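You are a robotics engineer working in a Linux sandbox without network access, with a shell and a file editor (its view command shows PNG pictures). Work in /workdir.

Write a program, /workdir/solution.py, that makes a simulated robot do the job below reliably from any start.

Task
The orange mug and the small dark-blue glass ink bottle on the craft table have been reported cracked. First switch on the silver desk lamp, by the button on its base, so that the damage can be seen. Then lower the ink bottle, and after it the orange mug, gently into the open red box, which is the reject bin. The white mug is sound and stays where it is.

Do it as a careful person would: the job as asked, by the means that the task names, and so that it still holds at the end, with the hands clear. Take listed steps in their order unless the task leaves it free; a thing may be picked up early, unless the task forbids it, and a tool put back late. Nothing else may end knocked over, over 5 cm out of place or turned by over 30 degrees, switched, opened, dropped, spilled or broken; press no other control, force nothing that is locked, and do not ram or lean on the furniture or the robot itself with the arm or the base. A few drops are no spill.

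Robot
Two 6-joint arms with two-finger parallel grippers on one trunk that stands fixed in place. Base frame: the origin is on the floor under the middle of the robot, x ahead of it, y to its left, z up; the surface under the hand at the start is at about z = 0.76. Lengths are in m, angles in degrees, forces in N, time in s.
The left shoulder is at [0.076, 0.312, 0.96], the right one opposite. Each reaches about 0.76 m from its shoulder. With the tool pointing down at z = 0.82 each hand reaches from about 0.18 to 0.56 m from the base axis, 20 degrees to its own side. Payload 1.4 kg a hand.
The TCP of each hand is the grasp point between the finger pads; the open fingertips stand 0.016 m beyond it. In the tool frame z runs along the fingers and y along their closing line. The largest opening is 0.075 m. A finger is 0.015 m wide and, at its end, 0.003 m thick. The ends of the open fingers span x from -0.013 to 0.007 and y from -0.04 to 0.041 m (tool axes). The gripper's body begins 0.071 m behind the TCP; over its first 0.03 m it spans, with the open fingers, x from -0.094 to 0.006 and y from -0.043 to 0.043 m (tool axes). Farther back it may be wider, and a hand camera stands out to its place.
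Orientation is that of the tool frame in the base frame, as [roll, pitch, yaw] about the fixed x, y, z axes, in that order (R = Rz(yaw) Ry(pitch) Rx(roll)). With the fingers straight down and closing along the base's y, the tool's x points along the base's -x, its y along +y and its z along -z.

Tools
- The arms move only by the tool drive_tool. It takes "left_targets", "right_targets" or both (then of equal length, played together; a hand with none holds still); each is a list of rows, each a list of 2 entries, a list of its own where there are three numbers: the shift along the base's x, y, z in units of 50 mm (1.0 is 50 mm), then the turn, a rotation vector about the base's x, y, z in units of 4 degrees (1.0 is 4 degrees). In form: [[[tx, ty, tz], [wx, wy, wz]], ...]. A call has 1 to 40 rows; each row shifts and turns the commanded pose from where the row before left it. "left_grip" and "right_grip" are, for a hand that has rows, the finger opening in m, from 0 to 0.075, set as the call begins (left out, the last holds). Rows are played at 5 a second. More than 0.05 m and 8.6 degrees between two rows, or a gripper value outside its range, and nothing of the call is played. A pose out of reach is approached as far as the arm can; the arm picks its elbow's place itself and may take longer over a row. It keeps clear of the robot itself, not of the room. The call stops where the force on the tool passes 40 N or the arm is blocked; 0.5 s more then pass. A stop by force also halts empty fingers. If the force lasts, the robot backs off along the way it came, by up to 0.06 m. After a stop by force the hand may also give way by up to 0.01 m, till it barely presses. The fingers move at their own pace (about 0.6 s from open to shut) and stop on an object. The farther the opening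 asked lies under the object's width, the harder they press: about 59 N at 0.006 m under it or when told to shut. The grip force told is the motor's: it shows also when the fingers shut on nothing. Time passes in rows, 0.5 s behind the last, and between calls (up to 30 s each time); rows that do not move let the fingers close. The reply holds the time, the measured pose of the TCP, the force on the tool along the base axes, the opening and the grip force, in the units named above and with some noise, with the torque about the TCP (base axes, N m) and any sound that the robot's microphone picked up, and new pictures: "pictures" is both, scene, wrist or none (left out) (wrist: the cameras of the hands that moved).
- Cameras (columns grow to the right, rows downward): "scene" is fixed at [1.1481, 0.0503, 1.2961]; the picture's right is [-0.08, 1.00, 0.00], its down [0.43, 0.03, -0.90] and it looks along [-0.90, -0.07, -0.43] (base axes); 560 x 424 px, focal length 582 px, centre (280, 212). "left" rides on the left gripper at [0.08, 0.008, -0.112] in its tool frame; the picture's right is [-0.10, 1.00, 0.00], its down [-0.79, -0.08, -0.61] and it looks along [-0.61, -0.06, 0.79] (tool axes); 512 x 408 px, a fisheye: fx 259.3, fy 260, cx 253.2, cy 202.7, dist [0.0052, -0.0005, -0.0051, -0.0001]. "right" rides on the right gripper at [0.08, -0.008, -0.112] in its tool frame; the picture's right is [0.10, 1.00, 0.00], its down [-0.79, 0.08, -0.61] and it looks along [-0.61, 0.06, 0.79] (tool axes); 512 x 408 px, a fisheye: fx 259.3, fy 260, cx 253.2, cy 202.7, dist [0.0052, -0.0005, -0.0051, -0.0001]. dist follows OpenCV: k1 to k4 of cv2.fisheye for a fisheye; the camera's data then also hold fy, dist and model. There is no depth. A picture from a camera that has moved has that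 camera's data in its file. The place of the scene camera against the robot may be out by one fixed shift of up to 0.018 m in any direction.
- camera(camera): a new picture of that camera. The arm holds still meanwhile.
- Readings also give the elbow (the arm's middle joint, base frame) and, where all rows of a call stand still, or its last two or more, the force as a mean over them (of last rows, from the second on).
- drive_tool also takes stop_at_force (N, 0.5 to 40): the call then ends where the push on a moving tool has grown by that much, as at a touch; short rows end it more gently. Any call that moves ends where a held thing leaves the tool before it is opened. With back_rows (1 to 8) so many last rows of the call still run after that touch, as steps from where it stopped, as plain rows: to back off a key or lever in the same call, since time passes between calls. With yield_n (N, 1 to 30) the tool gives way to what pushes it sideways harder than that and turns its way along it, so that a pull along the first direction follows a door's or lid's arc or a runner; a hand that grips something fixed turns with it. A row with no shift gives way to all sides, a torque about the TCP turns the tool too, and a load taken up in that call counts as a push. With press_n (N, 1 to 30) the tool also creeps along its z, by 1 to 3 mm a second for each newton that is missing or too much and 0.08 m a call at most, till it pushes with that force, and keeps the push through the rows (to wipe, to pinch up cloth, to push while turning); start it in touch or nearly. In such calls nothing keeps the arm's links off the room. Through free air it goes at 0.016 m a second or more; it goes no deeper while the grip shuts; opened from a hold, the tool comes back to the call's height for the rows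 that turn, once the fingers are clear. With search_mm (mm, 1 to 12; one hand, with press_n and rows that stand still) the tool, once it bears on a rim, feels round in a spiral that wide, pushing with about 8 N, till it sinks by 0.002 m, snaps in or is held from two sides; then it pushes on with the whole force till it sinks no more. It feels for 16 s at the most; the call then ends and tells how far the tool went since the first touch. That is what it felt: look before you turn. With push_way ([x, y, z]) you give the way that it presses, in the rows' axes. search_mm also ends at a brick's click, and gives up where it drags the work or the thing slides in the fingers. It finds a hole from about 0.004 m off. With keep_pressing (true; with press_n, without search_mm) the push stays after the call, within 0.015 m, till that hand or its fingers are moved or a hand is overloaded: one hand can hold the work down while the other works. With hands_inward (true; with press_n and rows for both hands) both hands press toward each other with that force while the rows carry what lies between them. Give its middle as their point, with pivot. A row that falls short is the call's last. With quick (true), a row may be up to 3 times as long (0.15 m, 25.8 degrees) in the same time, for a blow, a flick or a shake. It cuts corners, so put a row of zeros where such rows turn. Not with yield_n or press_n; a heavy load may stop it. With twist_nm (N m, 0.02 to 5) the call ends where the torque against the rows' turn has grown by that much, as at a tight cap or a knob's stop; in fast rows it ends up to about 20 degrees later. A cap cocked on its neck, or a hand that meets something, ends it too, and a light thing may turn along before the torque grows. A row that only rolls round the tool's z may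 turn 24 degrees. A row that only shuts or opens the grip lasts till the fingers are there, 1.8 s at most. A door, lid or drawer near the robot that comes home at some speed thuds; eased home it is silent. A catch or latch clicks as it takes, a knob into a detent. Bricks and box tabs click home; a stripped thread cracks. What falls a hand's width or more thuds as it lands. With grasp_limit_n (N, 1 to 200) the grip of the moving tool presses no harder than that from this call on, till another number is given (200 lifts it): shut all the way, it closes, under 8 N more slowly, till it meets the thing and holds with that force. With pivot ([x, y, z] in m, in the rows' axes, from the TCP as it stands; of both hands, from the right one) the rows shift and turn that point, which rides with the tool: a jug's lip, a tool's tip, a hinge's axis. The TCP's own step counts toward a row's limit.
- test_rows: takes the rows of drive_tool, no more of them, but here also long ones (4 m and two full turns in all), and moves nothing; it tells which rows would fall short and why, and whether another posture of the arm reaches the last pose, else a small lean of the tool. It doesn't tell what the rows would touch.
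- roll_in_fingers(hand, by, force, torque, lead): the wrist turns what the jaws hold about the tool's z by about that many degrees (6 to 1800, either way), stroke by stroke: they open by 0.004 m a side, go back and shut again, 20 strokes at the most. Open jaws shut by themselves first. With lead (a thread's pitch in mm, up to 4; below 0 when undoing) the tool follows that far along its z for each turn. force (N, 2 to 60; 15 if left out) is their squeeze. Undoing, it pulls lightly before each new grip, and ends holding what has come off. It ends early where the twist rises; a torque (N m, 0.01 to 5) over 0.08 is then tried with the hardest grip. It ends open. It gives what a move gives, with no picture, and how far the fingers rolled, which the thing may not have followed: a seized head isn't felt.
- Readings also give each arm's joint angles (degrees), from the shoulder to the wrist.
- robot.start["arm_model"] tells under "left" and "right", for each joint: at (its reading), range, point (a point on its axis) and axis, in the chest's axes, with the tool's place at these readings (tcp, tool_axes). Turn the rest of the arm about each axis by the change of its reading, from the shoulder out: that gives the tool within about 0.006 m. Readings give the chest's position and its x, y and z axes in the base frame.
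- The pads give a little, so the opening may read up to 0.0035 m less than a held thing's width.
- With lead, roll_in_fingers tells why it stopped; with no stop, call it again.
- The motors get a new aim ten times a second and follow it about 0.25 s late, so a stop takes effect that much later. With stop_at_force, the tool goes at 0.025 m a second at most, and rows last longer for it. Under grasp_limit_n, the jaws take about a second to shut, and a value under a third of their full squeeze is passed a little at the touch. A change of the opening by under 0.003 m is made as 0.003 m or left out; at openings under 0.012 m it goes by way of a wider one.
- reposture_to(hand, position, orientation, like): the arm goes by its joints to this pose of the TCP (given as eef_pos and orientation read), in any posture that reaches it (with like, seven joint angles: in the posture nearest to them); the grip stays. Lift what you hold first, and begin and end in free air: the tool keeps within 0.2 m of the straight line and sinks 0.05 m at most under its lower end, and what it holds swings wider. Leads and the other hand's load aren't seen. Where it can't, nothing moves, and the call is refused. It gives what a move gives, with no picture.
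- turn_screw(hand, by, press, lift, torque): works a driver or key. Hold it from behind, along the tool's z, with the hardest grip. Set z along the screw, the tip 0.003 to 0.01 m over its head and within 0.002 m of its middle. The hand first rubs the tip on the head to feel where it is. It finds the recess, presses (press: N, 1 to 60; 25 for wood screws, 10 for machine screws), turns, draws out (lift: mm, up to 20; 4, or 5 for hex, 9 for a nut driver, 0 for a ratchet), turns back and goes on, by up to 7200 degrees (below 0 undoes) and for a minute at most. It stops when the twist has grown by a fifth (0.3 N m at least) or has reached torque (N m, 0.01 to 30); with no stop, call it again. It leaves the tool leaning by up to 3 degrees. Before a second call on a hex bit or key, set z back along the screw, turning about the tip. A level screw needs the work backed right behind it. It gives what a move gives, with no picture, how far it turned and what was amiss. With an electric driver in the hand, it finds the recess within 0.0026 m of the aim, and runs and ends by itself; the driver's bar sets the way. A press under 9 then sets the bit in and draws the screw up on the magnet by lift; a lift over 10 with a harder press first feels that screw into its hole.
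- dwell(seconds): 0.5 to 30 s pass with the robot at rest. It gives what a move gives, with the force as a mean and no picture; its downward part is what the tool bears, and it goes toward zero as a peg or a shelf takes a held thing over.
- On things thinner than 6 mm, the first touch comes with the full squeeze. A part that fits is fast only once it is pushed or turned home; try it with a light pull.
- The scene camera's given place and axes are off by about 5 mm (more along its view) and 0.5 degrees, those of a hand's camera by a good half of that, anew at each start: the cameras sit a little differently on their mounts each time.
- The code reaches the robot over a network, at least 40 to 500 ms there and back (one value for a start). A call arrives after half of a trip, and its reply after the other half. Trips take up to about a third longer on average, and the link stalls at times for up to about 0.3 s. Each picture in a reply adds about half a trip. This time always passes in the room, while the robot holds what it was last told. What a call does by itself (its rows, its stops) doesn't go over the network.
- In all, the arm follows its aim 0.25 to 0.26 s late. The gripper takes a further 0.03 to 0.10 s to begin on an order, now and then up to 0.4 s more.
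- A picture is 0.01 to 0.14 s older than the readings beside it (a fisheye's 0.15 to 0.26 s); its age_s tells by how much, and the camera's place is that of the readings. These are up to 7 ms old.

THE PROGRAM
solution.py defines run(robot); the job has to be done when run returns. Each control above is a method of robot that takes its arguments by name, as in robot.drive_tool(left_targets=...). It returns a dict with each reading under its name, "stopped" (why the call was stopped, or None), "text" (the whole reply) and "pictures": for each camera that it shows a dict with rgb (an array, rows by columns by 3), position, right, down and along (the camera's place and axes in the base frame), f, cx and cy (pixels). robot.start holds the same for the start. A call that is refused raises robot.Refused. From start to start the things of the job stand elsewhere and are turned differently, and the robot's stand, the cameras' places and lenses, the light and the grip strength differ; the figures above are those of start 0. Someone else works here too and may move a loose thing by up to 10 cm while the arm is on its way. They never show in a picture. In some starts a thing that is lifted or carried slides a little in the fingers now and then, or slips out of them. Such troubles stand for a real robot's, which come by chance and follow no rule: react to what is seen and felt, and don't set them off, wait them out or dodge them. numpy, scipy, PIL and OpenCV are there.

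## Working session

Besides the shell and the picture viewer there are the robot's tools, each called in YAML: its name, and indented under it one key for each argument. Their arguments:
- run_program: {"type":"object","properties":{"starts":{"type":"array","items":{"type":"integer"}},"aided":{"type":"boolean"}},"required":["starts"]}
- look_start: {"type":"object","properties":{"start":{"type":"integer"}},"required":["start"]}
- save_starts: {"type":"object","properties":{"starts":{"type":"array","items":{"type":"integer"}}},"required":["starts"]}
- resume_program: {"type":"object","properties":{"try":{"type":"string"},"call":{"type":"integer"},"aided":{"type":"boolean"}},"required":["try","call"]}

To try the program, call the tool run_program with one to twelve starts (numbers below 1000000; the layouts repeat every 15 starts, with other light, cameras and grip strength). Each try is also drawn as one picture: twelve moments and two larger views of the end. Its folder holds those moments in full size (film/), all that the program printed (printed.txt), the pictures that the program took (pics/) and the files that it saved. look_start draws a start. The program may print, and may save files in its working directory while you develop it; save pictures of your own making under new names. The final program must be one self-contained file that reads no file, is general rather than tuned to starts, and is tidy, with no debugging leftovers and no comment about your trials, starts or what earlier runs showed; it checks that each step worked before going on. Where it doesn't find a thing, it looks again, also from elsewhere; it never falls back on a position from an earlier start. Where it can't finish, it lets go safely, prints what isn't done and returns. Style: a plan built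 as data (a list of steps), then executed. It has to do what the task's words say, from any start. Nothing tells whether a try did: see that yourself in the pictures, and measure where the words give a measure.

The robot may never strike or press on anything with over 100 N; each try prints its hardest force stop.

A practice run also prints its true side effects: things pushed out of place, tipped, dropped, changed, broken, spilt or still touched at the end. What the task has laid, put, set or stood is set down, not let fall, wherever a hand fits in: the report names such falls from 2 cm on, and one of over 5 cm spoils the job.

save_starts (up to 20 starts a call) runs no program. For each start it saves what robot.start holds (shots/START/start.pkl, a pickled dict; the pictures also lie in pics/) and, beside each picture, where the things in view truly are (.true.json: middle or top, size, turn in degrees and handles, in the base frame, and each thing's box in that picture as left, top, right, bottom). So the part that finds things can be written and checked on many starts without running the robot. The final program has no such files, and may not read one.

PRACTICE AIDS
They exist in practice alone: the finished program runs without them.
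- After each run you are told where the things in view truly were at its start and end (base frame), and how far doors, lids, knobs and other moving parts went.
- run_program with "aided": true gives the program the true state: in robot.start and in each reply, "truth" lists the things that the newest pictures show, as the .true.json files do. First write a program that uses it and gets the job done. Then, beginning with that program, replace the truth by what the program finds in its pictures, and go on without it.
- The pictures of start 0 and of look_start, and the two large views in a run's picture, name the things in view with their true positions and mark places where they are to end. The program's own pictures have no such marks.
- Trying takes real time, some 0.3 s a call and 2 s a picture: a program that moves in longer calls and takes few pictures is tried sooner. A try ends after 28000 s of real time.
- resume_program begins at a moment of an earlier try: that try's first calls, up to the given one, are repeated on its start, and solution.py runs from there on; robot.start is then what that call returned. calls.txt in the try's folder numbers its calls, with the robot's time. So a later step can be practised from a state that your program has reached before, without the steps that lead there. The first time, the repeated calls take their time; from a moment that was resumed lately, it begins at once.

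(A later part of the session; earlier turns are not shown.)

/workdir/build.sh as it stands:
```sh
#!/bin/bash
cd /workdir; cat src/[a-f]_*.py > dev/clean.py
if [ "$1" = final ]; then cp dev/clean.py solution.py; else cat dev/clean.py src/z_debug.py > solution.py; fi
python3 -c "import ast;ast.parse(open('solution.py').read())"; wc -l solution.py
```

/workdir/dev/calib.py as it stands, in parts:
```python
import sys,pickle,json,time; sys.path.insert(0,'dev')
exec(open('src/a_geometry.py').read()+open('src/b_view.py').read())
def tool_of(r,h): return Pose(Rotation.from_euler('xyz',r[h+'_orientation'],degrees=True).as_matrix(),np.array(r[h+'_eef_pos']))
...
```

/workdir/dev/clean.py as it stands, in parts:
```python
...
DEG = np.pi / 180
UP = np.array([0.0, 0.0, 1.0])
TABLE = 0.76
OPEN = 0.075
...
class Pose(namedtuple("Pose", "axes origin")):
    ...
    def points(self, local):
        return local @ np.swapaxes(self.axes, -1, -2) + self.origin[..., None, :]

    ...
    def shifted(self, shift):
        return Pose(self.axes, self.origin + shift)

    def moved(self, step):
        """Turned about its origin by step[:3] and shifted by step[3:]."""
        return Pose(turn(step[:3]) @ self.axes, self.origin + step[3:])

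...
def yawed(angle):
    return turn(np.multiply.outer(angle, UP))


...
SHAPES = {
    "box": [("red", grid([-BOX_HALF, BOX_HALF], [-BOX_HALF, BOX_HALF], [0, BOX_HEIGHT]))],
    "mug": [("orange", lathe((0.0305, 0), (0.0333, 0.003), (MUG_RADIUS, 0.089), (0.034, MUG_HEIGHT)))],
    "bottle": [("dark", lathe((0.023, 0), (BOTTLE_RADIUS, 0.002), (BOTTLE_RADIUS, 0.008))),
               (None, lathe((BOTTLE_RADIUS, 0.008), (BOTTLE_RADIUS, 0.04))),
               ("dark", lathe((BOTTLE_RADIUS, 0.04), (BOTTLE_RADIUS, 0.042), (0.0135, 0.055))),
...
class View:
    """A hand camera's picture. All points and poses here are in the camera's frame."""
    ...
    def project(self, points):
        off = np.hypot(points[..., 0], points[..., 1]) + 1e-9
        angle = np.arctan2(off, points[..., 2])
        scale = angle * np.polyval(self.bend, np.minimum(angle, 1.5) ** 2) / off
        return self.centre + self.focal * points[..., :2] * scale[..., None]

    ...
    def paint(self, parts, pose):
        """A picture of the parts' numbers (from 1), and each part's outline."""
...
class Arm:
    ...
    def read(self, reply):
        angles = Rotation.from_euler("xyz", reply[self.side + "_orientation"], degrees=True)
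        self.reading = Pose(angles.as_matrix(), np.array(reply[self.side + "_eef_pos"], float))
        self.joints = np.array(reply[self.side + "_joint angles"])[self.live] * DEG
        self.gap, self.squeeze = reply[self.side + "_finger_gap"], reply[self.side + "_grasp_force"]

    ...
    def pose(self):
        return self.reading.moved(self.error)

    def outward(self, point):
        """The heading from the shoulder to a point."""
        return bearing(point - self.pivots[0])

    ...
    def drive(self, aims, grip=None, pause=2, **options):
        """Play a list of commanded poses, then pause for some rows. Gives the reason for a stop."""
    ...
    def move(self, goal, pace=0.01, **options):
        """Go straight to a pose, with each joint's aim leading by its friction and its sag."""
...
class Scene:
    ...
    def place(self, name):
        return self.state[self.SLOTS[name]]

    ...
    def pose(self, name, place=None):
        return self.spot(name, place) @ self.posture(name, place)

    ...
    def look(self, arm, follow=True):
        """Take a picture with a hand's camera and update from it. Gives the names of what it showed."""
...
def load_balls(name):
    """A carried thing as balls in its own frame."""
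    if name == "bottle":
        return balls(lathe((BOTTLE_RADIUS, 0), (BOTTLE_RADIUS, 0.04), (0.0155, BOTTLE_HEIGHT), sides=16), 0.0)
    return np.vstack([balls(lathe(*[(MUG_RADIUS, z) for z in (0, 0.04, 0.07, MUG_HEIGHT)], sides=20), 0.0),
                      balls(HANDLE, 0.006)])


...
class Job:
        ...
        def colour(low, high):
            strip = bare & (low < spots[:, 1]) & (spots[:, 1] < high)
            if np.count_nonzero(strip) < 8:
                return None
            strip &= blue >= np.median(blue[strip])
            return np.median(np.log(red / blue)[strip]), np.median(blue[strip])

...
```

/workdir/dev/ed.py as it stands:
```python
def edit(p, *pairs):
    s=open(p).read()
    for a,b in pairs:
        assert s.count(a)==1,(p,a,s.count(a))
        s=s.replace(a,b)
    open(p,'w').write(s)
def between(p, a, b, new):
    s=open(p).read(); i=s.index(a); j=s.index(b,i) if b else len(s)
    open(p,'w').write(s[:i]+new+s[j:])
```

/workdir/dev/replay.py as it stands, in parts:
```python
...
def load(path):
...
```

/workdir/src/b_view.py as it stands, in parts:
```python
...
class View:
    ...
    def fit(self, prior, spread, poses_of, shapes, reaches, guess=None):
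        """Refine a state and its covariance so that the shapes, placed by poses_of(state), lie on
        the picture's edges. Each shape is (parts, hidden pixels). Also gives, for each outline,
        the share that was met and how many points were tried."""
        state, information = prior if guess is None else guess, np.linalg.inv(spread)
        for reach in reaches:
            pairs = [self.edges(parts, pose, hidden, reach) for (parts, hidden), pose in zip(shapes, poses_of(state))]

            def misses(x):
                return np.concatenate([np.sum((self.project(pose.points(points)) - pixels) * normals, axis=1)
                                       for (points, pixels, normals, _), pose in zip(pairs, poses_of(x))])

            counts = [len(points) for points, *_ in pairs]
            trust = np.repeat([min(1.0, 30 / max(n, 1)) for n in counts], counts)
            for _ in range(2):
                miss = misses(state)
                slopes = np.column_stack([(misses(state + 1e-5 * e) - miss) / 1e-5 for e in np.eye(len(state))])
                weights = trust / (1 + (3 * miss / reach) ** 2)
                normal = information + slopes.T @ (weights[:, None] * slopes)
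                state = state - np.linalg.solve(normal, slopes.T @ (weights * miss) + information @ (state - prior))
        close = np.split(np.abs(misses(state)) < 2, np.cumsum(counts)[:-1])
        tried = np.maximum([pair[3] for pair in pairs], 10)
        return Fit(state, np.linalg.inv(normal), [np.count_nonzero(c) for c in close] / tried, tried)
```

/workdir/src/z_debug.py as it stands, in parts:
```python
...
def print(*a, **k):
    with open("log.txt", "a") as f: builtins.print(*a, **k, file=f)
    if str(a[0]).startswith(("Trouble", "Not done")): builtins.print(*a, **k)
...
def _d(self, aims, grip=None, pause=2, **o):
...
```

View /workdir/dev/g.png

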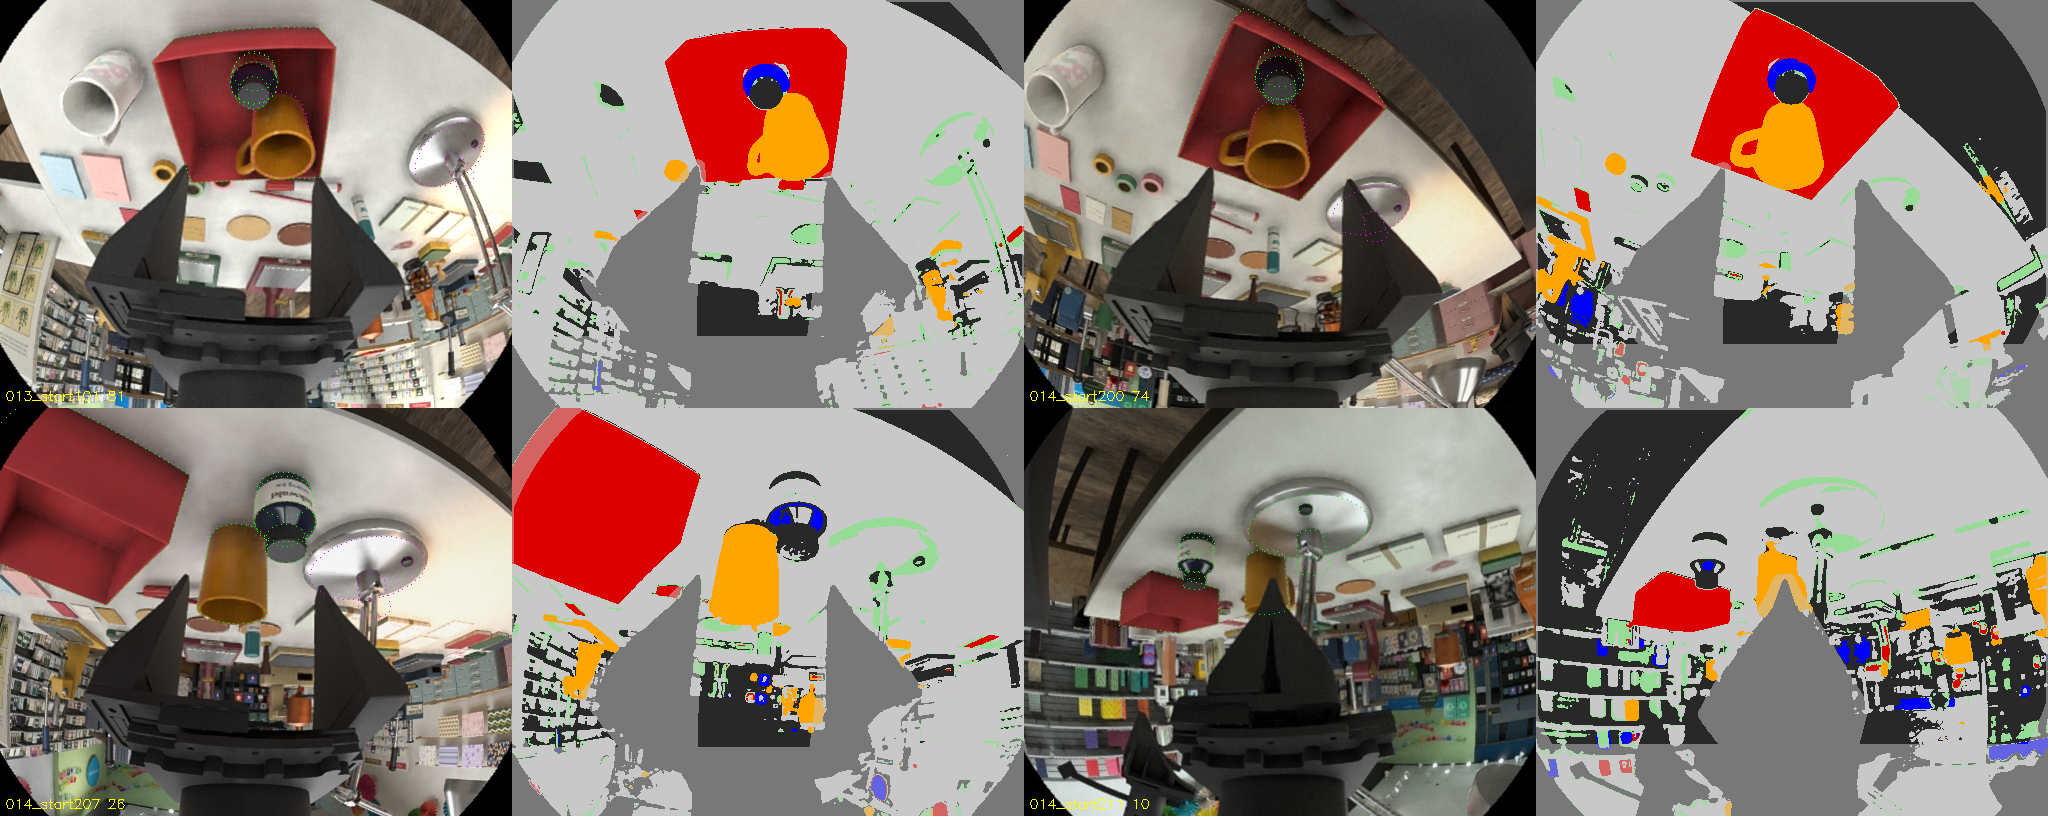

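```bash
cd /workdir/dev; cat > t_dbg.py <<'E'
import sys
from replay import *
sc,arm,d=load('/workdir/runs/014_start200/look074.pkl')
view,reading=arm.view()
np.set_printoptions(linewidth=200,precision=2,suppress=True)
for row in (140,):
    for c in range(3): print(view.colour[row,215:228,c], view.colour[row,272:290,c])
    print(view.masks['orange'][row,215:228], view.masks['orange'][row,272:290])
row=120
for c in range(3): print(view.colour[row,225:240,c], view.colour[row,268:285,c])
print(view.masks['orange'][row,225:240], view.masks['orange'][row,268:285])
E
python3 t_dbg.py
```

```text
[0.25 0.22 0.21 0.2  0.19 0.18 0.18 0.24 0.41 0.6  0.66 0.65 0.64] [0.74 0.74 0.73 0.73 0.73 0.73 0.73 0.73 0.71 0.64 0.5  0.4  0.37 0.37 0.37 0.36 0.35 0.33]
[0.09 0.07 0.05 0.05 0.05 0.04 0.03 0.06 0.18 0.31 0.34 0.33 0.33] [0.46 0.46 0.45 0.45 0.44 0.43 0.42 0.42 0.4  0.34 0.22 0.13 0.12 0.12 0.12 0.12 0.12 0.1 ]
[0.03 0.03 0.03 0.03 0.04 0.03 0.01 0.01 0.05 0.13 0.12 0.08 0.07] [0.08 0.08 0.08 0.08 0.08 0.08 0.09 0.11 0.13 0.13 0.1  0.08 0.11 0.12 0.13 0.12 0.12 0.1 ]
[1. 1. 0. 0. 0. 0. 0. 1. 1. 1. 1. 1. 1.] [1. 1. 1. 1. 1. 1. 1. 1. 1. 1. 1. 0. 0. 0. 0. 0. 0. 0.]
[0.41 0.44 0.51 0.59 0.62 0.61 0.6  0.59 0.59 0.59 0.58 0.58 0.57 0.57 0.56] [0.59 0.59 0.58 0.58 0.58 0.58 0.58 0.59 0.59 0.57 0.5  0.43 0.4  0.39 0.39 0.38 0.37]
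[0.12 0.14 0.19 0.25 0.28 0.28 0.29 0.29 0.3  0.31 0.31 0.31 0.3  0.3  0.3 ] [0.33 0.33 0.33 0.33 0.33 0.32 0.31 0.31 0.31 0.28 0.21 0.16 0.14 0.14 0.14 0.13 0.12]
[0.12 0.11 0.12 0.13 0.11 0.08 0.07 0.06 0.06 0.07 0.06 0.05 0.05 0.05 0.05] [0.05 0.05 0.06 0.06 0.07 0.07 0.08 0.08 0.11 0.13 0.12 0.11 0.13 0.14 0.14 0.13 0.13]
[0. 0. 1. 1. 1. 1. 1. 1. 1. 1. 1. 1. 1. 1. 1.] [1. 1. 1. 1. 1. 1. 1. 1. 1. 1. 1. 0. 0. 0. 0. 0. 0.]
```

```bash
cd /workdir/dev; cat > t_dbg.py <<'E'
import sys
from replay import *
sc,arm,d=load('/workdir/runs/014_start200/look074.pkl')
_e=View.edges; tiles=[]
def e(s,parts,pose,hidden,reach):
    r=_e(s,parts,pose,hidden,reach)
    if parts is SHAPES['mug']:
        im=s.rgb.astype(np.uint8)[...,::-1].copy(); im[hidden]//=2
        im=cv2.resize(im[50:220,190:330],None,fx=3,fy=3,interpolation=cv2.INTER_NEAREST)
        f=lambda p: tuple(((p-[190,50]+.5)*3).astype(int))
        for o in s.paint(parts,pose)[1]:
            for p in s.project(o): cv2.circle(im,f(p),1,(255,0,255),-1)
        for p in r[1]: cv2.circle(im,f(p),1,(0,255,0),-1)
        tiles.append(im); print(reach,len(r[0]),r[3])
    return r
View.edges=e
print(sc.place('mug'), np.sqrt(np.diag(sc.spread))[16:20]); sc.look(arm,**d['k'])
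cv2.imwrite('g.png',np.hstack(tiles))
E
python3 t_dbg.py
```

```text
[ 0.33624363 -0.1483679  -1.07563528  0.        ] [0.01 0.01 0.3  0.1 ]
7 58 76
5 61 76
3 60 76
2 49 77
```

View /workdir/dev/g.png

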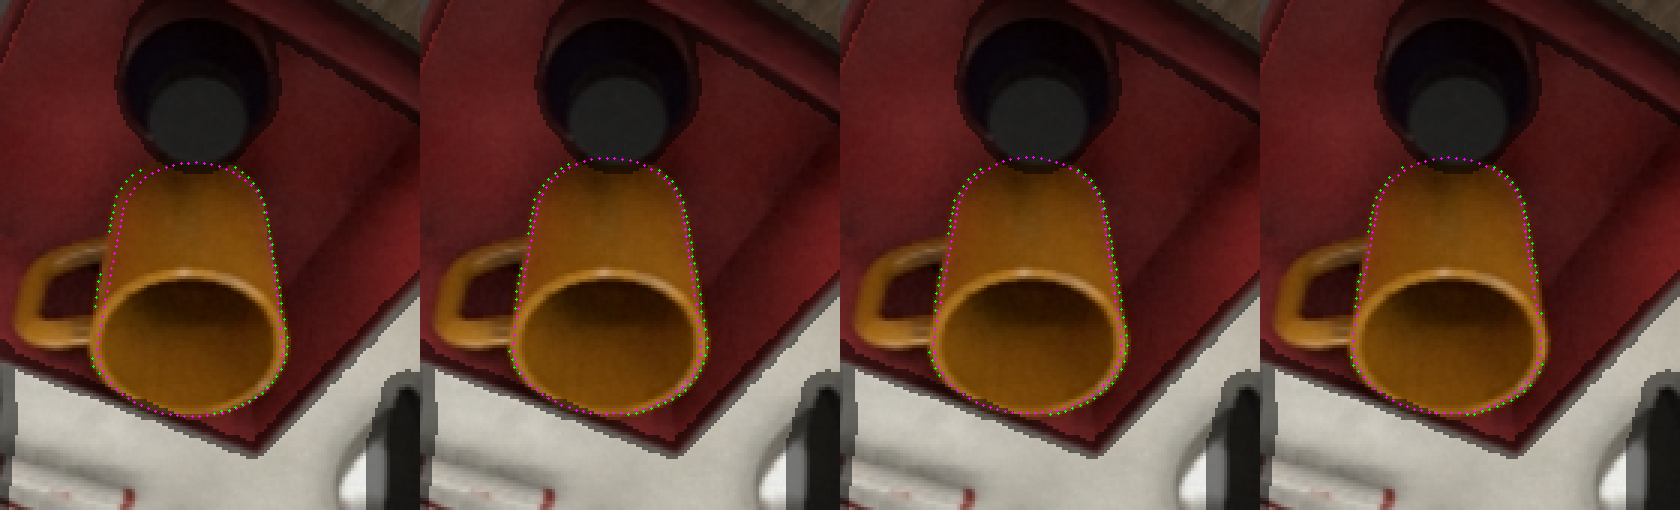

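```bash
cd /workdir; ls shots | tr '\n' ' '; python3 - <<'E'
import glob,json
for d in sorted(glob.glob('shots/*'),key=lambda s:int(s.split('/')[1])):
    T={}
    for f in glob.glob(d+'/pics/*.true.json'):
        j=json.load(open(f))
        for t in (j if isinstance(j,list) else j.get('things',j)): T[t['name']]=t
    print(d,[ (k[:8],T[k].get('size')) for k in ('gift mug','blue ink bottle','open gift box') if k in T])
print(T['gift mug'])
E
cat dev/t_rad.py
```

```text
0 1 10 11 12 13 14 15 16 17 18 19 2 22 23 3 38 4 5 6 7 9 shots/0 [('gift mug', [0.109, 0.07, 0.09]), ('blue ink', [0.052, 0.052, 0.068]), ('open gif', [0.17, 0.17, 0.08])]
shots/1 [('gift mug', [0.109, 0.07, 0.09]), ('blue ink', [0.052, 0.052, 0.068]), ('open gif', [0.17, 0.17, 0.08])]
shots/2 [('gift mug', [0.109, 0.07, 0.09]), ('blue ink', [0.052, 0.052, 0.068]), ('open gif', [0.17, 0.17, 0.08])]
shots/3 [('gift mug', [0.109, 0.07, 0.09]), ('blue ink', [0.052, 0.052, 0.068]), ('open gif', [0.17, 0.17, 0.08])]
shots/4 [('gift mug', [0.109, 0.07, 0.09]), ('blue ink', [0.052, 0.052, 0.068]), ('open gif', [0.17, 0.17, 0.08])]
shots/5 [('gift mug', [0.109, 0.07, 0.09]), ('blue ink', [0.052, 0.052, 0.068]), ('open gif', [0.17, 0.17, 0.08])]
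shots/6 [('gift mug', [0.109, 0.07, 0.09]), ('blue ink', [0.052, 0.052, 0.068]), ('open gif', [0.17, 0.17, 0.08])]
shots/7 [('gift mug', [0.109, 0.07, 0.09]), ('blue ink', [0.052, 0.052, 0.068]), ('open gif', [0.17, 0.17, 0.08])]
shots/9 [('gift mug', [0.109, 0.07, 0.09]), ('blue ink', [0.052, 0.052, 0.068]), ('open gif', [0.17, 0.17, 0.08])]
shots/10 [('gift mug', [0.109, 0.07, 0.09]), ('blue ink', [0.052, 0.052, 0.068]), ('open gif', [0.17, 0.17, 0.08])]
shots/11 [('gift mug', [0.109, 0.07, 0.09]), ('blue ink', [0.052, 0.052, 0.068]), ('open gif', [0.17, 0.17, 0.08])]
shots/12 [('gift mug', [0.109, 0.07, 0.09]), ('blue ink', [0.052, 0.052, 0.068]), ('open gif', [0.17, 0.17, 0.08])]
shots/13 [('gift mug', [0.109, 0.07, 0.09]), ('blue ink', [0.052, 0.052, 0.068]), ('open gif', [0.17, 0.17, 0.08])]
shots/14 [('gift mug', [0.109, 0.07, 0.09]), ('blue ink', [0.052, 0.052, 0.068]), ('open gif', [0.17, 0.17, 0.08])]
shots/15 [('gift mug', [0.109, 0.07, 0.09]), ('blue ink', [0.052, 0.052, 0.068]), ('open gif', [0.17, 0.17, 0.08])]
shots/16 [('gift mug', [0.109, 0.07, 0.09]), ('blue ink', [0.052, 0.052, 0.068]), ('open gif', [0.17, 0.17, 0.08])]
shots/17 [('gift mug', [0.109, 0.07, 0.09]), ('blue ink', [0.052, 0.052, 0.068]), ('open gif', [0.17, 0.17, 0.08])]
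shots/18 [('gift mug', [0.109, 0.07, 0.09]), ('blue ink', [0.052, 0.052, 0.068]), ('open gif', [0.17, 0.17, 0.08])]
shots/19 [('gift mug', [0.109, 0.07, 0.09]), ('blue ink', [0.052, 0.052, 0.068]), ('open gif', [0.17, 0.17, 0.08])]
shots/22 [('gift mug', [0.109, 0.07, 0.09]), ('blue ink', [0.052, 0.052, 0.068]), ('open gif', [0.17, 0.17, 0.08])]
shots/23 [('gift mug', [0.109, 0.07, 0.09]), ('blue ink', [0.052, 0.052, 0.068]), ('open gif', [0.17, 0.17, 0.08])]
shots/38 [('gift mug', [0.109, 0.07, 0.09]), ('blue ink', [0.052, 0.052, 0.068]), ('open gif', [0.17, 0.17, 0.08])]
{'name': 'gift mug', 'centre': [0.509, 0.08, 0.805], 'size': [0.109, 0.07, 0.09], 'yaw': 0.0, 'tilt': 0, 'foot_top_z': [0.76, 0.85], 'handles': [[0.556, 0.08, 0.811]], 'box': [78, 218, 126, 274]}
import sys
from replay import *
_edges=View.edges; L={}
def edges(s,parts,pose,hid,reach):
    for n in ('mug','bottle','box'):
        if parts is SHAPES[n]: L[n]=(s,pose,hid)
    return _edges(s,parts,pose,hid,reach)
View.edges=edges; R={}
for run in sorted(glob.glob('/workdir/runs/011_*')):
    for path in sorted(glob.glob(run+'/look*.pkl')):
        sc,arm,d=load(path)
        if arm.side=='left': continue
        L.clear(); seen=sc.look(arm,**d['k'])
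        for n,(v,pose,hid) in L.items():
            pts,px,nm,tr=_edges(v,SHAPES[n],pose,hid,6)
            if len(pts)<20: continue
            P=pose.points(pts); res=-np.sum((v.project(P)-px)*nm,1); dist=np.linalg.norm(P,axis=1)
            key=(n,'held' if arm.held==n else 'box' if sc.in_box(n) else 'table', 'near' if dist.mean()<0.2 else 'far')
            R.setdefault(key,[]).append(np.c_[res,res*dist/0.26,pts[:,2]])
for k,v in sorted(R.items()):
    v=np.vstack(v); print(k,len(v),'px %.2f'%np.mean(v[:,0]),[ '%.2f'%np.mean(v[(v[:,2]>=a)&(v[:,2]<b),1]) if ((v[:,2]>=a)&(v[:,2]<b)).any() else '-' for a,b in ((-1,0.005),(0.005,0.03),(0.03,0.056),(0.056,0.079),(0.079,1))])
```

```bash
cd /workdir; grep -h "TRUE after" runs/013_start10[1-5]/log.txt | tail -6; cd dev; sed -i "s#runs/011_\*#runs/014_*#" t_rad.py; OMP_NUM_THREADS=1 timeout 500 python3 t_rad.py
```

```text
      TRUE after box [ 411. -164.  760.] tilt 0.0 mug [465.   1. 760.] tilt 0.0 bottle [ 377. -163.  764.] tilt 0.0
      TRUE after box [ 411. -164.  760.] tilt 0.0 mug [ 443. -140.  764.] tilt 0.0 bottle [ 377. -163.  764.] tilt 0.0
      TRUE after box [ 368. -194.  760.] tilt 0.0 mug [490. -20. 760.] tilt 0.0 bottle [ 324. -198.  764.] tilt 0.0
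      TRUE after box [ 368. -194.  760.] tilt 0.0 mug [ 385. -158.  764.] tilt 0.0 bottle [ 324. -198.  764.] tilt 0.0
      TRUE after box [ 466. -138.  760.] tilt 0.0 mug [542.  56. 760.] tilt 0.0 bottle [ 433. -142.  764.] tilt 0.0
      TRUE after box [ 466. -138.  760.] tilt 0.0 mug [ 501. -106.  764.] tilt 0.0 bottle [ 433. -142.  764.] tilt 0.0
('bottle', 'box', 'far') 2423 px 0.16 ['-0.84', '-', '0.08', '0.29', '-']
('bottle', 'box', 'near') 828 px 0.48 ['-2.71', '-', '0.25', '0.28', '-']
('bottle', 'held', 'near') 3803 px 0.01 ['-0.04', '-', '-0.06', '0.09', '-']
('bottle', 'table', 'far') 2278 px 0.14 ['0.24', '-', '0.01', '0.44', '-']
('bottle', 'table', 'near') 3729 px 0.05 ['-0.05', '-', '-0.02', '0.15', '-']
('box', 'table', 'far') 24693 px -0.02 ['-0.00', '-0.19', '-0.11', '-0.05', '-0.01']
('box', 'table', 'near') 8323 px -0.05 ['-0.02', '-0.08', '-0.01', '0.07', '-0.04']
('mug', 'box', 'far') 1173 px 1.12 ['1.06', '1.43', '1.65', '1.70', '1.54']
('mug', 'held', 'near') 4566 px 0.04 ['-0.02', '0.14', '0.16', '0.02', '-0.10']
('mug', 'table', 'far') 7771 px 0.27 ['0.08', '-0.24', '0.29', '0.77', '0.63']
('mug', 'table', 'near') 3184 px -0.06 ['-0.09', '-0.41', '0.11', '0.18', '0.00']
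```

```bash
cd /workdir; python3 - <<'E'
import sys; sys.path.insert(0,'dev')
from ed import *
edit('src/b_view.py',("np.abs(misses(state)) < 2, np","np.abs(misses(state)) < 2.6, np"))
E
./build.sh; cd dev; OMP_NUM_THREADS=1 python3 t_all.py v4 v3 '013*' '014*' '012_start9'; OMP_NUM_THREADS=1 python3 t_all.py v4l v4 '013*' '014*' '012_start9' -l
```

```text
1470 solution.py
13_101:081 +mug | 13_105:085 +mug | 14_200:074 +mug | 14_205:077 +mug | 14_210:080 +mug | 
 5 of 606
12_9:014 +mug | 12_9:035 +bottle | 12_9:039 +bottle | 12_9:042 +bottle | 12_9:046 +bottle | 12_9:048 +bottle | 12_9:052 +bottle | 12_9:054 +bottle | 12_9:058 +bottle | 13_111:004 mug~[-16. -18.  19.   1.] bottle~[-18. -20.  -3.   0.] box~[ -7. -16.   1.   0.] | 13_9:014 +mug | 14_200:030 +mug | 14_200:074 mug~[  13.   13. -441.    1.] | 14_201:004 mug~[-16. -15.  17.   1.] bottle~[-19. -18.  -7.   0.] box~[ -9. -14.   2.   0.] | 14_203:009 mug~[  9.  -5. 151.   1.] | 14_204:014 +mug | 14_206:004 +mug | 14_207:026 mug~[11. -1.  1.  1.] | 14_211:010 mug~[ 13. -15. -47.   1.] | 
 19 of 606
```

```bash
cd /workdir; cat > src/y_sabotage.py <<'E'


# ---- sabotage hooks (development only)
_SAB = dict(mode=SABOTAGE, done=False)
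_lift0, _lower0, _home0 = Job.lift, Job.lower_into_box, Job.home_in
def _rng(job):
    return np.random.default_rng(int(abs(np.sum(job.right.robot.start["right_eef_pos"]) + np.sum(job.right.robot.start["right_force"]) + np.sum(job.right.robot.start["left_force"])) * 1e4))
def _drop(job, tilt, height, shift=np.zeros(3)):
    arm = job.right; _SAB["done"] = True
    name = arm.held
    print(f"SABOTAGE drop {name} tilt {np.round(tilt / DEG)} height {height:.3f}")
    goal = arm.pose.moved(np.r_[tilt, shift])
    foot = (goal @ arm.hold).points(load_balls(name)[:, :3])[:, 2].min() - TABLE
    arm.move(goal); arm.move(goal.shifted((height - foot) * UP))
    arm.held = None; arm.drive([], grip=min(OPEN, arm.gap + 0.015), pause=3)
    arm.move(arm.pose.shifted(0.07 * UP)); arm.held = name
    arm.drive([], grip=0.0, pause=5)
def _lift(self):
    _lift0(self); arm = self.right; mode = _SAB["mode"].split()
    if not _SAB["done"] and mode[0] == "topple" and arm.held == mode[1]:
        r = _rng(self); a = r.uniform(-np.pi, np.pi)
        out = arm.outward(arm.pose.origin)
        if arm.held == "bottle":
            tilt = yawed(out + r.uniform(-0.9, 0.9)) @ np.array([0, 1.0, 0]) * 44 * DEG
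            if r.uniform() < 0.5: tilt = yawed(out) @ np.array([r.choice([-1, 1]) * 0.9, 0.43, 0]) * 44 * DEG
        else:
            tilt = yawed(out + r.uniform(-0.9, 0.9)) @ np.array([0, 1.0, 0]) * 50 * DEG
        _drop(self, tilt, 0.008)
    if not _SAB["done"] and mode[0] == "drop" and arm.held == mode[1]:
        r = _rng(self); _drop(self, np.r_[r.normal(size=2) * 6 * DEG, 0], r.uniform(0.04, 0.11))
def _descend(self, arm, goal, _d=Job.descend):
    mode = _SAB["mode"].split()
    if not _SAB["done"] and mode[0] == "inbox" and arm.held == mode[1]:
        r = _rng(self); _drop(self, np.r_[r.normal(size=2) * 10 * DEG, 0], r.uniform(0.085, 0.1))
    _d(self, arm, goal)
def _home(self, arm, name, choose, stages, gap):
    mode = _SAB["mode"].split()
    if mode[0] == "moved" and name not in _SAB and name in self.scene.known:
        _SAB[name] = True; r = _rng(self); r.uniform(size=len(name)); a, d = r.uniform(-np.pi, np.pi), r.uniform(0.04, 0.1)
        print(f"SABOTAGE belief of {name} off by {d * np.cos(a):.3f} {d * np.sin(a):.3f}")
        self.scene.place(name)[:2] += [d * np.cos(a), d * np.sin(a)]
    return _home0(self, arm, name, choose, stages, gap)
Job.lift, Job.descend, Job.home_in = _lift, _descend, _home
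E
cat > build.sh <<'E'
#!/bin/bash
cd /workdir; cat src/[a-f]_*.py > dev/clean.py
if [ "$1" = final ]; then cp dev/clean.py solution.py
elif [ -n "$1" ]; then (cat dev/clean.py src/z_debug.py; echo "SABOTAGE = '$1'"; cat src/y_sabotage.py) > solution.py
else cat dev/clean.py src/z_debug.py > solution.py; fi
python3 -c "import ast;ast.parse(open('solution.py').read())"; wc -l solution.py
E
./build.sh "topple bottle"
```

```text
1514 solution.py
```

run_program:
  starts: [300,301,302,303,304,305]
  aided: true

```text
start 300: the program ran to its end; ended at 235 s after 123 calls; force stops 0; side effects: none; picture: runs/016_start300/film.png
truly, at the start (base frame, m): desk lamp switch middle [0.453, 0.227, 0.782], slid to -0.0 (shut 0.0, open 0.002); blue ink bottle middle [0.42, 0.06, 0.794], turned -90.0 degrees; open gift box middle [0.466, -0.138, 0.8], turned 173.0 degrees; gift mug middle [0.523, 0.052, 0.805], turned -167.0 degrees; lid middle [0.42, 0.06, 0.823], turned -90.0 degrees; desk lamp middle [0.5, 0.299, 0.988], turned 180.0 degrees; transfer mug middle [0.499, -0.34, 0.805], turned 0.0 degrees; glue stick middle [0.66, 0.08, 0.808], turned -90.0 degrees
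truly, at the end (base frame, m): desk lamp switch middle [0.453, 0.227, 0.782], slid to -0.0 (shut 0.0, open 0.002); blue ink bottle middle [0.423, -0.151, 0.798], turned -170.0 degrees; open gift box middle [0.465, -0.141, 0.8], turned 175.0 degrees; gift mug middle [0.48, -0.113, 0.809], turned 170.0 degrees; lid middle [0.423, -0.151, 0.827], turned -170.0 degrees; desk lamp middle [0.5, 0.299, 0.988], turned 180.0 degrees; transfer mug middle [0.499, -0.34, 0.805], turned 0.0 degrees
truly, parts that move: desk lamp switch slides from 0 (shut) to 2 (open) mm: -0 at the start, -0 to 1.3 on the way, -0 at the end
Trouble (lower the ink bottle into the red box): the bottle slipped out of the fingers
Trouble (lower the ink bottle into the red box): the bottle slipped out of the fingers

start 301: the program ran to its end; ended at 258 s after 159 calls; force stops 0; side effects: ink bottle was dropped, not set down; picture: runs/016_start301/film.png
truly, at the start (base frame, m): desk lamp switch middle [0.403, 0.177, 0.782], slid to -0.0 (shut 0.0, open 0.002); blue ink bottle middle [0.37, 0.01, 0.794], turned -90.0 degrees; open gift box middle [0.432, -0.226, 0.8], turned 176.0 degrees; gift mug middle [0.509, 0.03, 0.805], turned 0.0 degrees; desk lamp middle [0.45, 0.249, 0.988], turned 180.0 degrees; lid middle [0.37, 0.01, 0.823], turned -90.0 degrees; transfer mug middle [0.449, -0.39, 0.805], turned 0.0 degrees; invitation box middle [0.635, 0.2, 0.766], turned -93.0 degrees; marker pen middle [0.59, -0.09, 0.769], turned -82.0 degrees; glue stick middle [0.61, 0.03, 0.808], turned -90.0 degrees
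truly, at the end (base frame, m): desk lamp switch middle [0.405, 0.176, 0.782], slid to -0.0 (shut 0.0, open 0.002); blue ink bottle middle [0.326, 0.334, 0.025], turned -30.0 degrees; open gift box middle [0.432, -0.226, 0.8], turned 176.0 degrees; gift mug middle [0.509, 0.03, 0.805], turned 0.0 degrees; desk lamp middle [0.449, 0.25, 0.988], turned -178.0 degrees; marker pen middle [0.59, -0.09, 0.769], turned -82.0 degrees; glue stick middle [0.61, 0.03, 0.808], turned -90.0 degrees; roll of washi tape middle [0.6, -0.23, 0.767], turned -90.0 degrees; pencil middle [0.635, -0.09, 0.764], turned -95.0 degrees; transfer mug middle [0.449, -0.39, 0.805], turned 0.0 degrees; roll of washi tape middle [0.63, -0.28, 0.767], turned -90.0 degrees; roll of washi tape middle [0.6, -0.33, 0.767], turned -90.0 degrees; leather coaster middle [0.75, -0.16, 0.762], turned -90.0 degrees; leather coaster middle [0.755, -0.045, 0.762], turned -90.0 degrees
truly, parts that move: desk lamp switch slides from 0 (shut) to 2 (open) mm: -0 at the start, -0 to 1 on the way, -0 at the end
Trouble (lower the ink bottle into the red box): the bottle slipped out of the fingers
Trouble (lower the ink bottle into the red box): cannot find the bottle
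Trouble (lower the ink bottle into the red box): cannot find the bottle
Trouble (lower the ink bottle into the red box): cannot find the bottle
Trouble (lower the ink bottle into the red box): cannot find the bottle
Trouble (lower the ink bottle into the red box): cannot find the bottle
Trouble (lower the ink bottle into the red box): cannot find the bottle
Not done: lower the ink bottle into the red box; lower the orange mug into the red box; take the right hand clear

start 302: the program ran to its end; ended at 251 s after 109 calls; force stops 0; side effects: none; picture: runs/016_start302/film.png
truly, at the start (base frame, m): desk lamp switch middle [0.353, 0.127, 0.782], slid to -0.0 (shut 0.0, open 0.002); blue ink bottle middle [0.32, -0.04, 0.794], turned -90.0 degrees; open gift box middle [0.314, -0.239, 0.8], turned -53.0 degrees; gift mug middle [0.459, -0.02, 0.805], turned 0.0 degrees; lid middle [0.32, -0.04, 0.823], turned -90.0 degrees; marker pen middle [0.54, -0.14, 0.769], turned -82.0 degrees; transfer mug middle [0.399, -0.44, 0.805], turned 0.0 degrees; desk lamp middle [0.4, 0.199, 0.988], turned 180.0 degrees; glue stick middle [0.56, -0.02, 0.808], turned -90.0 degrees; roll of washi tape middle [0.55, -0.28, 0.767], turned -90.0 degrees; pencil middle [0.585, -0.14, 0.764], turned -95.0 degrees; roll of washi tape middle [0.58, -0.33, 0.767], turned -90.0 degrees; roll of washi tape middle [0.55, -0.38, 0.767], turned -90.0 degrees; pulp coaster middle [0.57, 0.5, 0.761], turned -90.0 degrees
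truly, at the end (base frame, m): desk lamp switch middle [0.357, 0.124, 0.782], slid to -0.0 (shut 0.0, open 0.002); blue ink bottle middle [0.3, -0.274, 0.798], turned -85.0 degrees; open gift box middle [0.315, -0.246, 0.8], turned -51.0 degrees; gift mug middle [0.341, -0.218, 0.809], turned -20.0 degrees; lid middle [0.3, -0.274, 0.827], turned -85.0 degrees; desk lamp middle [0.399, 0.198, 0.988], turned -176.0 degrees; transfer mug middle [0.399, -0.44, 0.805], turned 0.0 degrees; pulp coaster middle [0.57, 0.5, 0.761], turned -90.0 degrees; invitation box middle [0.6, 0.32, 0.766], turned -91.0 degrees; marker pen middle [0.54, -0.14, 0.769], turned -82.0 degrees; roll of washi tape middle [0.55, -0.28, 0.767], turned -90.0 degrees; glue stick middle [0.56, -0.02, 0.808], turned -90.0 degrees
truly, parts that move: desk lamp switch slides from 0 (shut) to 2 (open) mm: -0 at the start, -0 to 2 on the way, -0 at the end
Trouble (lower the ink bottle into the red box): the bottle slipped out of the fingers

start 303: the program ran to its end; ended at 176 s after 94 calls; force stops 0; side effects: none; picture: runs/016_start303/film.png
truly, at the start (base frame, m): desk lamp switch middle [0.403, 0.227, 0.782], slid to -0.0 (shut 0.0, open 0.002); blue ink bottle middle [0.37, 0.06, 0.794], turned -90.0 degrees; open gift box middle [0.354, -0.178, 0.8], turned -7.0 degrees; gift mug middle [0.488, 0.023, 0.805], turned 89.0 degrees; lid middle [0.37, 0.06, 0.823], turned -90.0 degrees; desk lamp middle [0.45, 0.299, 0.988], turned 180.0 degrees; transfer mug middle [0.449, -0.34, 0.805], turned 0.0 degrees; marker pen middle [0.59, -0.04, 0.769], turned -82.0 degrees; roll of washi tape middle [0.6, -0.18, 0.767], turned -90.0 degrees
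truly, at the end (base frame, m): desk lamp switch middle [0.403, 0.227, 0.782], slid to -0.0 (shut 0.0, open 0.002); blue ink bottle middle [0.355, 0.039, 0.794], turned -90.0 degrees; open gift box middle [0.366, -0.185, 0.8], turned -11.0 degrees; gift mug middle [0.488, 0.023, 0.805], turned 89.0 degrees; desk lamp middle [0.45, 0.299, 0.988], turned -180.0 degrees; lid middle [0.355, 0.039, 0.823], turned -90.0 degrees; transfer mug middle [0.449, -0.34, 0.805], turned 0.0 degrees; invitation box middle [0.65, 0.42, 0.766], turned -91.0 degrees
truly, parts that move: desk lamp switch slides from 0 (shut) to 2 (open) mm: -0 at the start, -0 to 1.3 on the way, -0 at the end
Trouble (lower the ink bottle into the red box): the bottle slipped out of the fingers
Trouble (lower the ink bottle into the red box): the bottle has moved
Trouble (lower the ink bottle into the red box): something is in the way of the right hand
Trouble (lower the ink bottle into the red box): something is in the way of the right hand
Trouble (lower the ink bottle into the red box): something is in the way of the right hand
Trouble (lower the ink bottle into the red box): something is in the way of the right hand
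Trouble (lower the ink bottle into the red box): something is in the way of the right hand
Not done: lower the ink bottle into the red box; lower the orange mug into the red box; take the right hand clear

start 304: the program ran to its end; ended at 231 s after 104 calls; force stops 0; side effects: none; picture: runs/016_start304/film.png
truly, at the start (base frame, m): desk lamp switch middle [0.453, 0.227, 0.782], slid to -0.0 (shut 0.0, open 0.002); blue ink bottle middle [0.42, 0.06, 0.794], turned -90.0 degrees; open gift box middle [0.455, -0.15, 0.8], turned 43.0 degrees; gift mug middle [0.559, 0.08, 0.805], turned 0.0 degrees; lid middle [0.42, 0.06, 0.823], turned -90.0 degrees; desk lamp middle [0.5, 0.299, 0.988], turned 180.0 degrees; transfer mug middle [0.499, -0.34, 0.805], turned 0.0 degrees
truly, at the end (base frame, m): desk lamp switch middle [0.453, 0.227, 0.782], slid to -0.0 (shut 0.0, open 0.002); blue ink bottle middle [0.429, -0.173, 0.798], turned 19.0 degrees; open gift box middle [0.456, -0.156, 0.8], turned 42.0 degrees; gift mug middle [0.483, -0.122, 0.809], turned -37.0 degrees; lid middle [0.429, -0.173, 0.827], turned 19.0 degrees; desk lamp middle [0.5, 0.299, 0.988], turned 180.0 degrees; transfer mug middle [0.499, -0.34, 0.805], turned 0.0 degrees
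truly, parts that move: desk lamp switch slides from 0 (shut) to 2 (open) mm: -0 at the start, -0 to 2 on the way, -0 at the end
Trouble (lower the ink bottle into the red box): the bottle slipped out of the fingers

start 305: the program ran to its end; ended at 194 s after 102 calls; force stops 0; side effects: none; picture: runs/016_start305/film.png
truly, at the start (base frame, m): desk lamp switch middle [0.353, 0.127, 0.782], slid to -0.0 (shut 0.0, open 0.002); blue ink bottle middle [0.32, -0.04, 0.794], turned -90.0 degrees; open gift box middle [0.304, -0.175, 0.8], turned 3.0 degrees; gift mug middle [0.459, -0.02, 0.805], turned 0.0 degrees; lid middle [0.32, -0.04, 0.823], turned -90.0 degrees; transfer mug middle [0.399, -0.44, 0.805], turned 0.0 degrees; marker pen middle [0.54, -0.14, 0.769], turned -82.0 degrees; roll of washi tape middle [0.55, -0.28, 0.767], turned -90.0 degrees; desk lamp middle [0.4, 0.199, 0.988], turned 180.0 degrees; glue stick middle [0.56, -0.02, 0.808], turned -90.0 degrees; pencil middle [0.585, -0.14, 0.764], turned -95.0 degrees; roll of washi tape middle [0.55, -0.38, 0.767], turned -90.0 degrees; roll of washi tape middle [0.58, -0.33, 0.767], turned -90.0 degrees; pulp coaster middle [0.57, 0.5, 0.761], turned -90.0 degrees
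truly, at the end (base frame, m): desk lamp switch middle [0.353, 0.127, 0.782], slid to -0.0 (shut 0.0, open 0.002); blue ink bottle middle [0.262, -0.194, 0.798], turned -141.0 degrees; open gift box middle [0.304, -0.175, 0.8], turned 3.0 degrees; gift mug middle [0.343, -0.159, 0.809], turned -61.0 degrees; lid middle [0.262, -0.194, 0.827], turned -141.0 degrees; desk lamp middle [0.4, 0.199, 0.988], turned 180.0 degrees; transfer mug middle [0.399, -0.44, 0.805], turned 0.0 degrees; pulp coaster middle [0.57, 0.5, 0.761], turned -90.0 degrees; invitation box middle [0.6, 0.32, 0.766], turned -91.0 degrees; marker pen middle [0.54, -0.14, 0.769], turned -82.0 degrees; roll of washi tape middle [0.55, -0.28, 0.767], turned -90.0 degrees; glue stick middle [0.56, -0.02, 0.808], turned -90.0 degrees
truly, parts that move: desk lamp switch slides from 0 (shut) to 2 (open) mm: -0 at the start, -0 to 1.4 on the way, -0 at the end
Trouble (lower the ink bottle into the red box): the bottle slipped out of the fingers
```

```bash
cd /workdir; for s in 300 301 302 303 304 305; do echo == $s; grep -n -E "SABOT|Trouble|LIES|TILT" runs/016_start$s/log.txt | sed -E 's/err \[[^]]*\] \[[^]]*\]//' | cut -c1-200 | head -12; done
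```

```text
== 300
45:SABOTAGE drop bottle tilt [-27.  35.   0.] height 0.008
52:Trouble (lower the ink bottle into the red box): the bottle slipped out of the fingers
77:Trouble (lower the ink bottle into the red box): the bottle slipped out of the fingers
== 301
44:SABOTAGE drop bottle tilt [-44.   1.   0.] height 0.008
51:Trouble (lower the ink bottle into the red box): the bottle slipped out of the fingers
72:Trouble (lower the ink bottle into the red box): cannot find the bottle
93:Trouble (lower the ink bottle into the red box): cannot find the bottle
114:Trouble (lower the ink bottle into the red box): cannot find the bottle
135:Trouble (lower the ink bottle into the red box): cannot find the bottle
156:Trouble (lower the ink bottle into the red box): cannot find the bottle
177:Trouble (lower the ink bottle into the red box): cannot find the bottle
== 302
43:SABOTAGE drop bottle tilt [-43.   7.   0.] height 0.008
50:Trouble (lower the ink bottle into the red box): the bottle slipped out of the fingers
== 303
47:SABOTAGE drop bottle tilt [-28.  34.   0.] height 0.008
54:Trouble (lower the ink bottle into the red box): the bottle slipped out of the fingers
73:Trouble (lower the ink bottle into the red box): the bottle has moved
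90:Trouble (lower the ink bottle into the red box): something is in the way of the right hand
103:Trouble (lower the ink bottle into the red box): something is in the way of the right hand
116:Trouble (lower the ink bottle into the red box): something is in the way of the right hand
129:Trouble (lower the ink bottle into the red box): something is in the way of the right hand
142:Trouble (lower the ink bottle into the red box): something is in the way of the right hand
== 304
42:SABOTAGE drop bottle tilt [15. 41.  0.] height 0.008
49:Trouble (lower the ink bottle into the red box): the bottle slipped out of the fingers
== 305
43:SABOTAGE drop bottle tilt [15. 41.  0.] height 0.008
50:Trouble (lower the ink bottle into the red box): the bottle slipped out of the fingers
```

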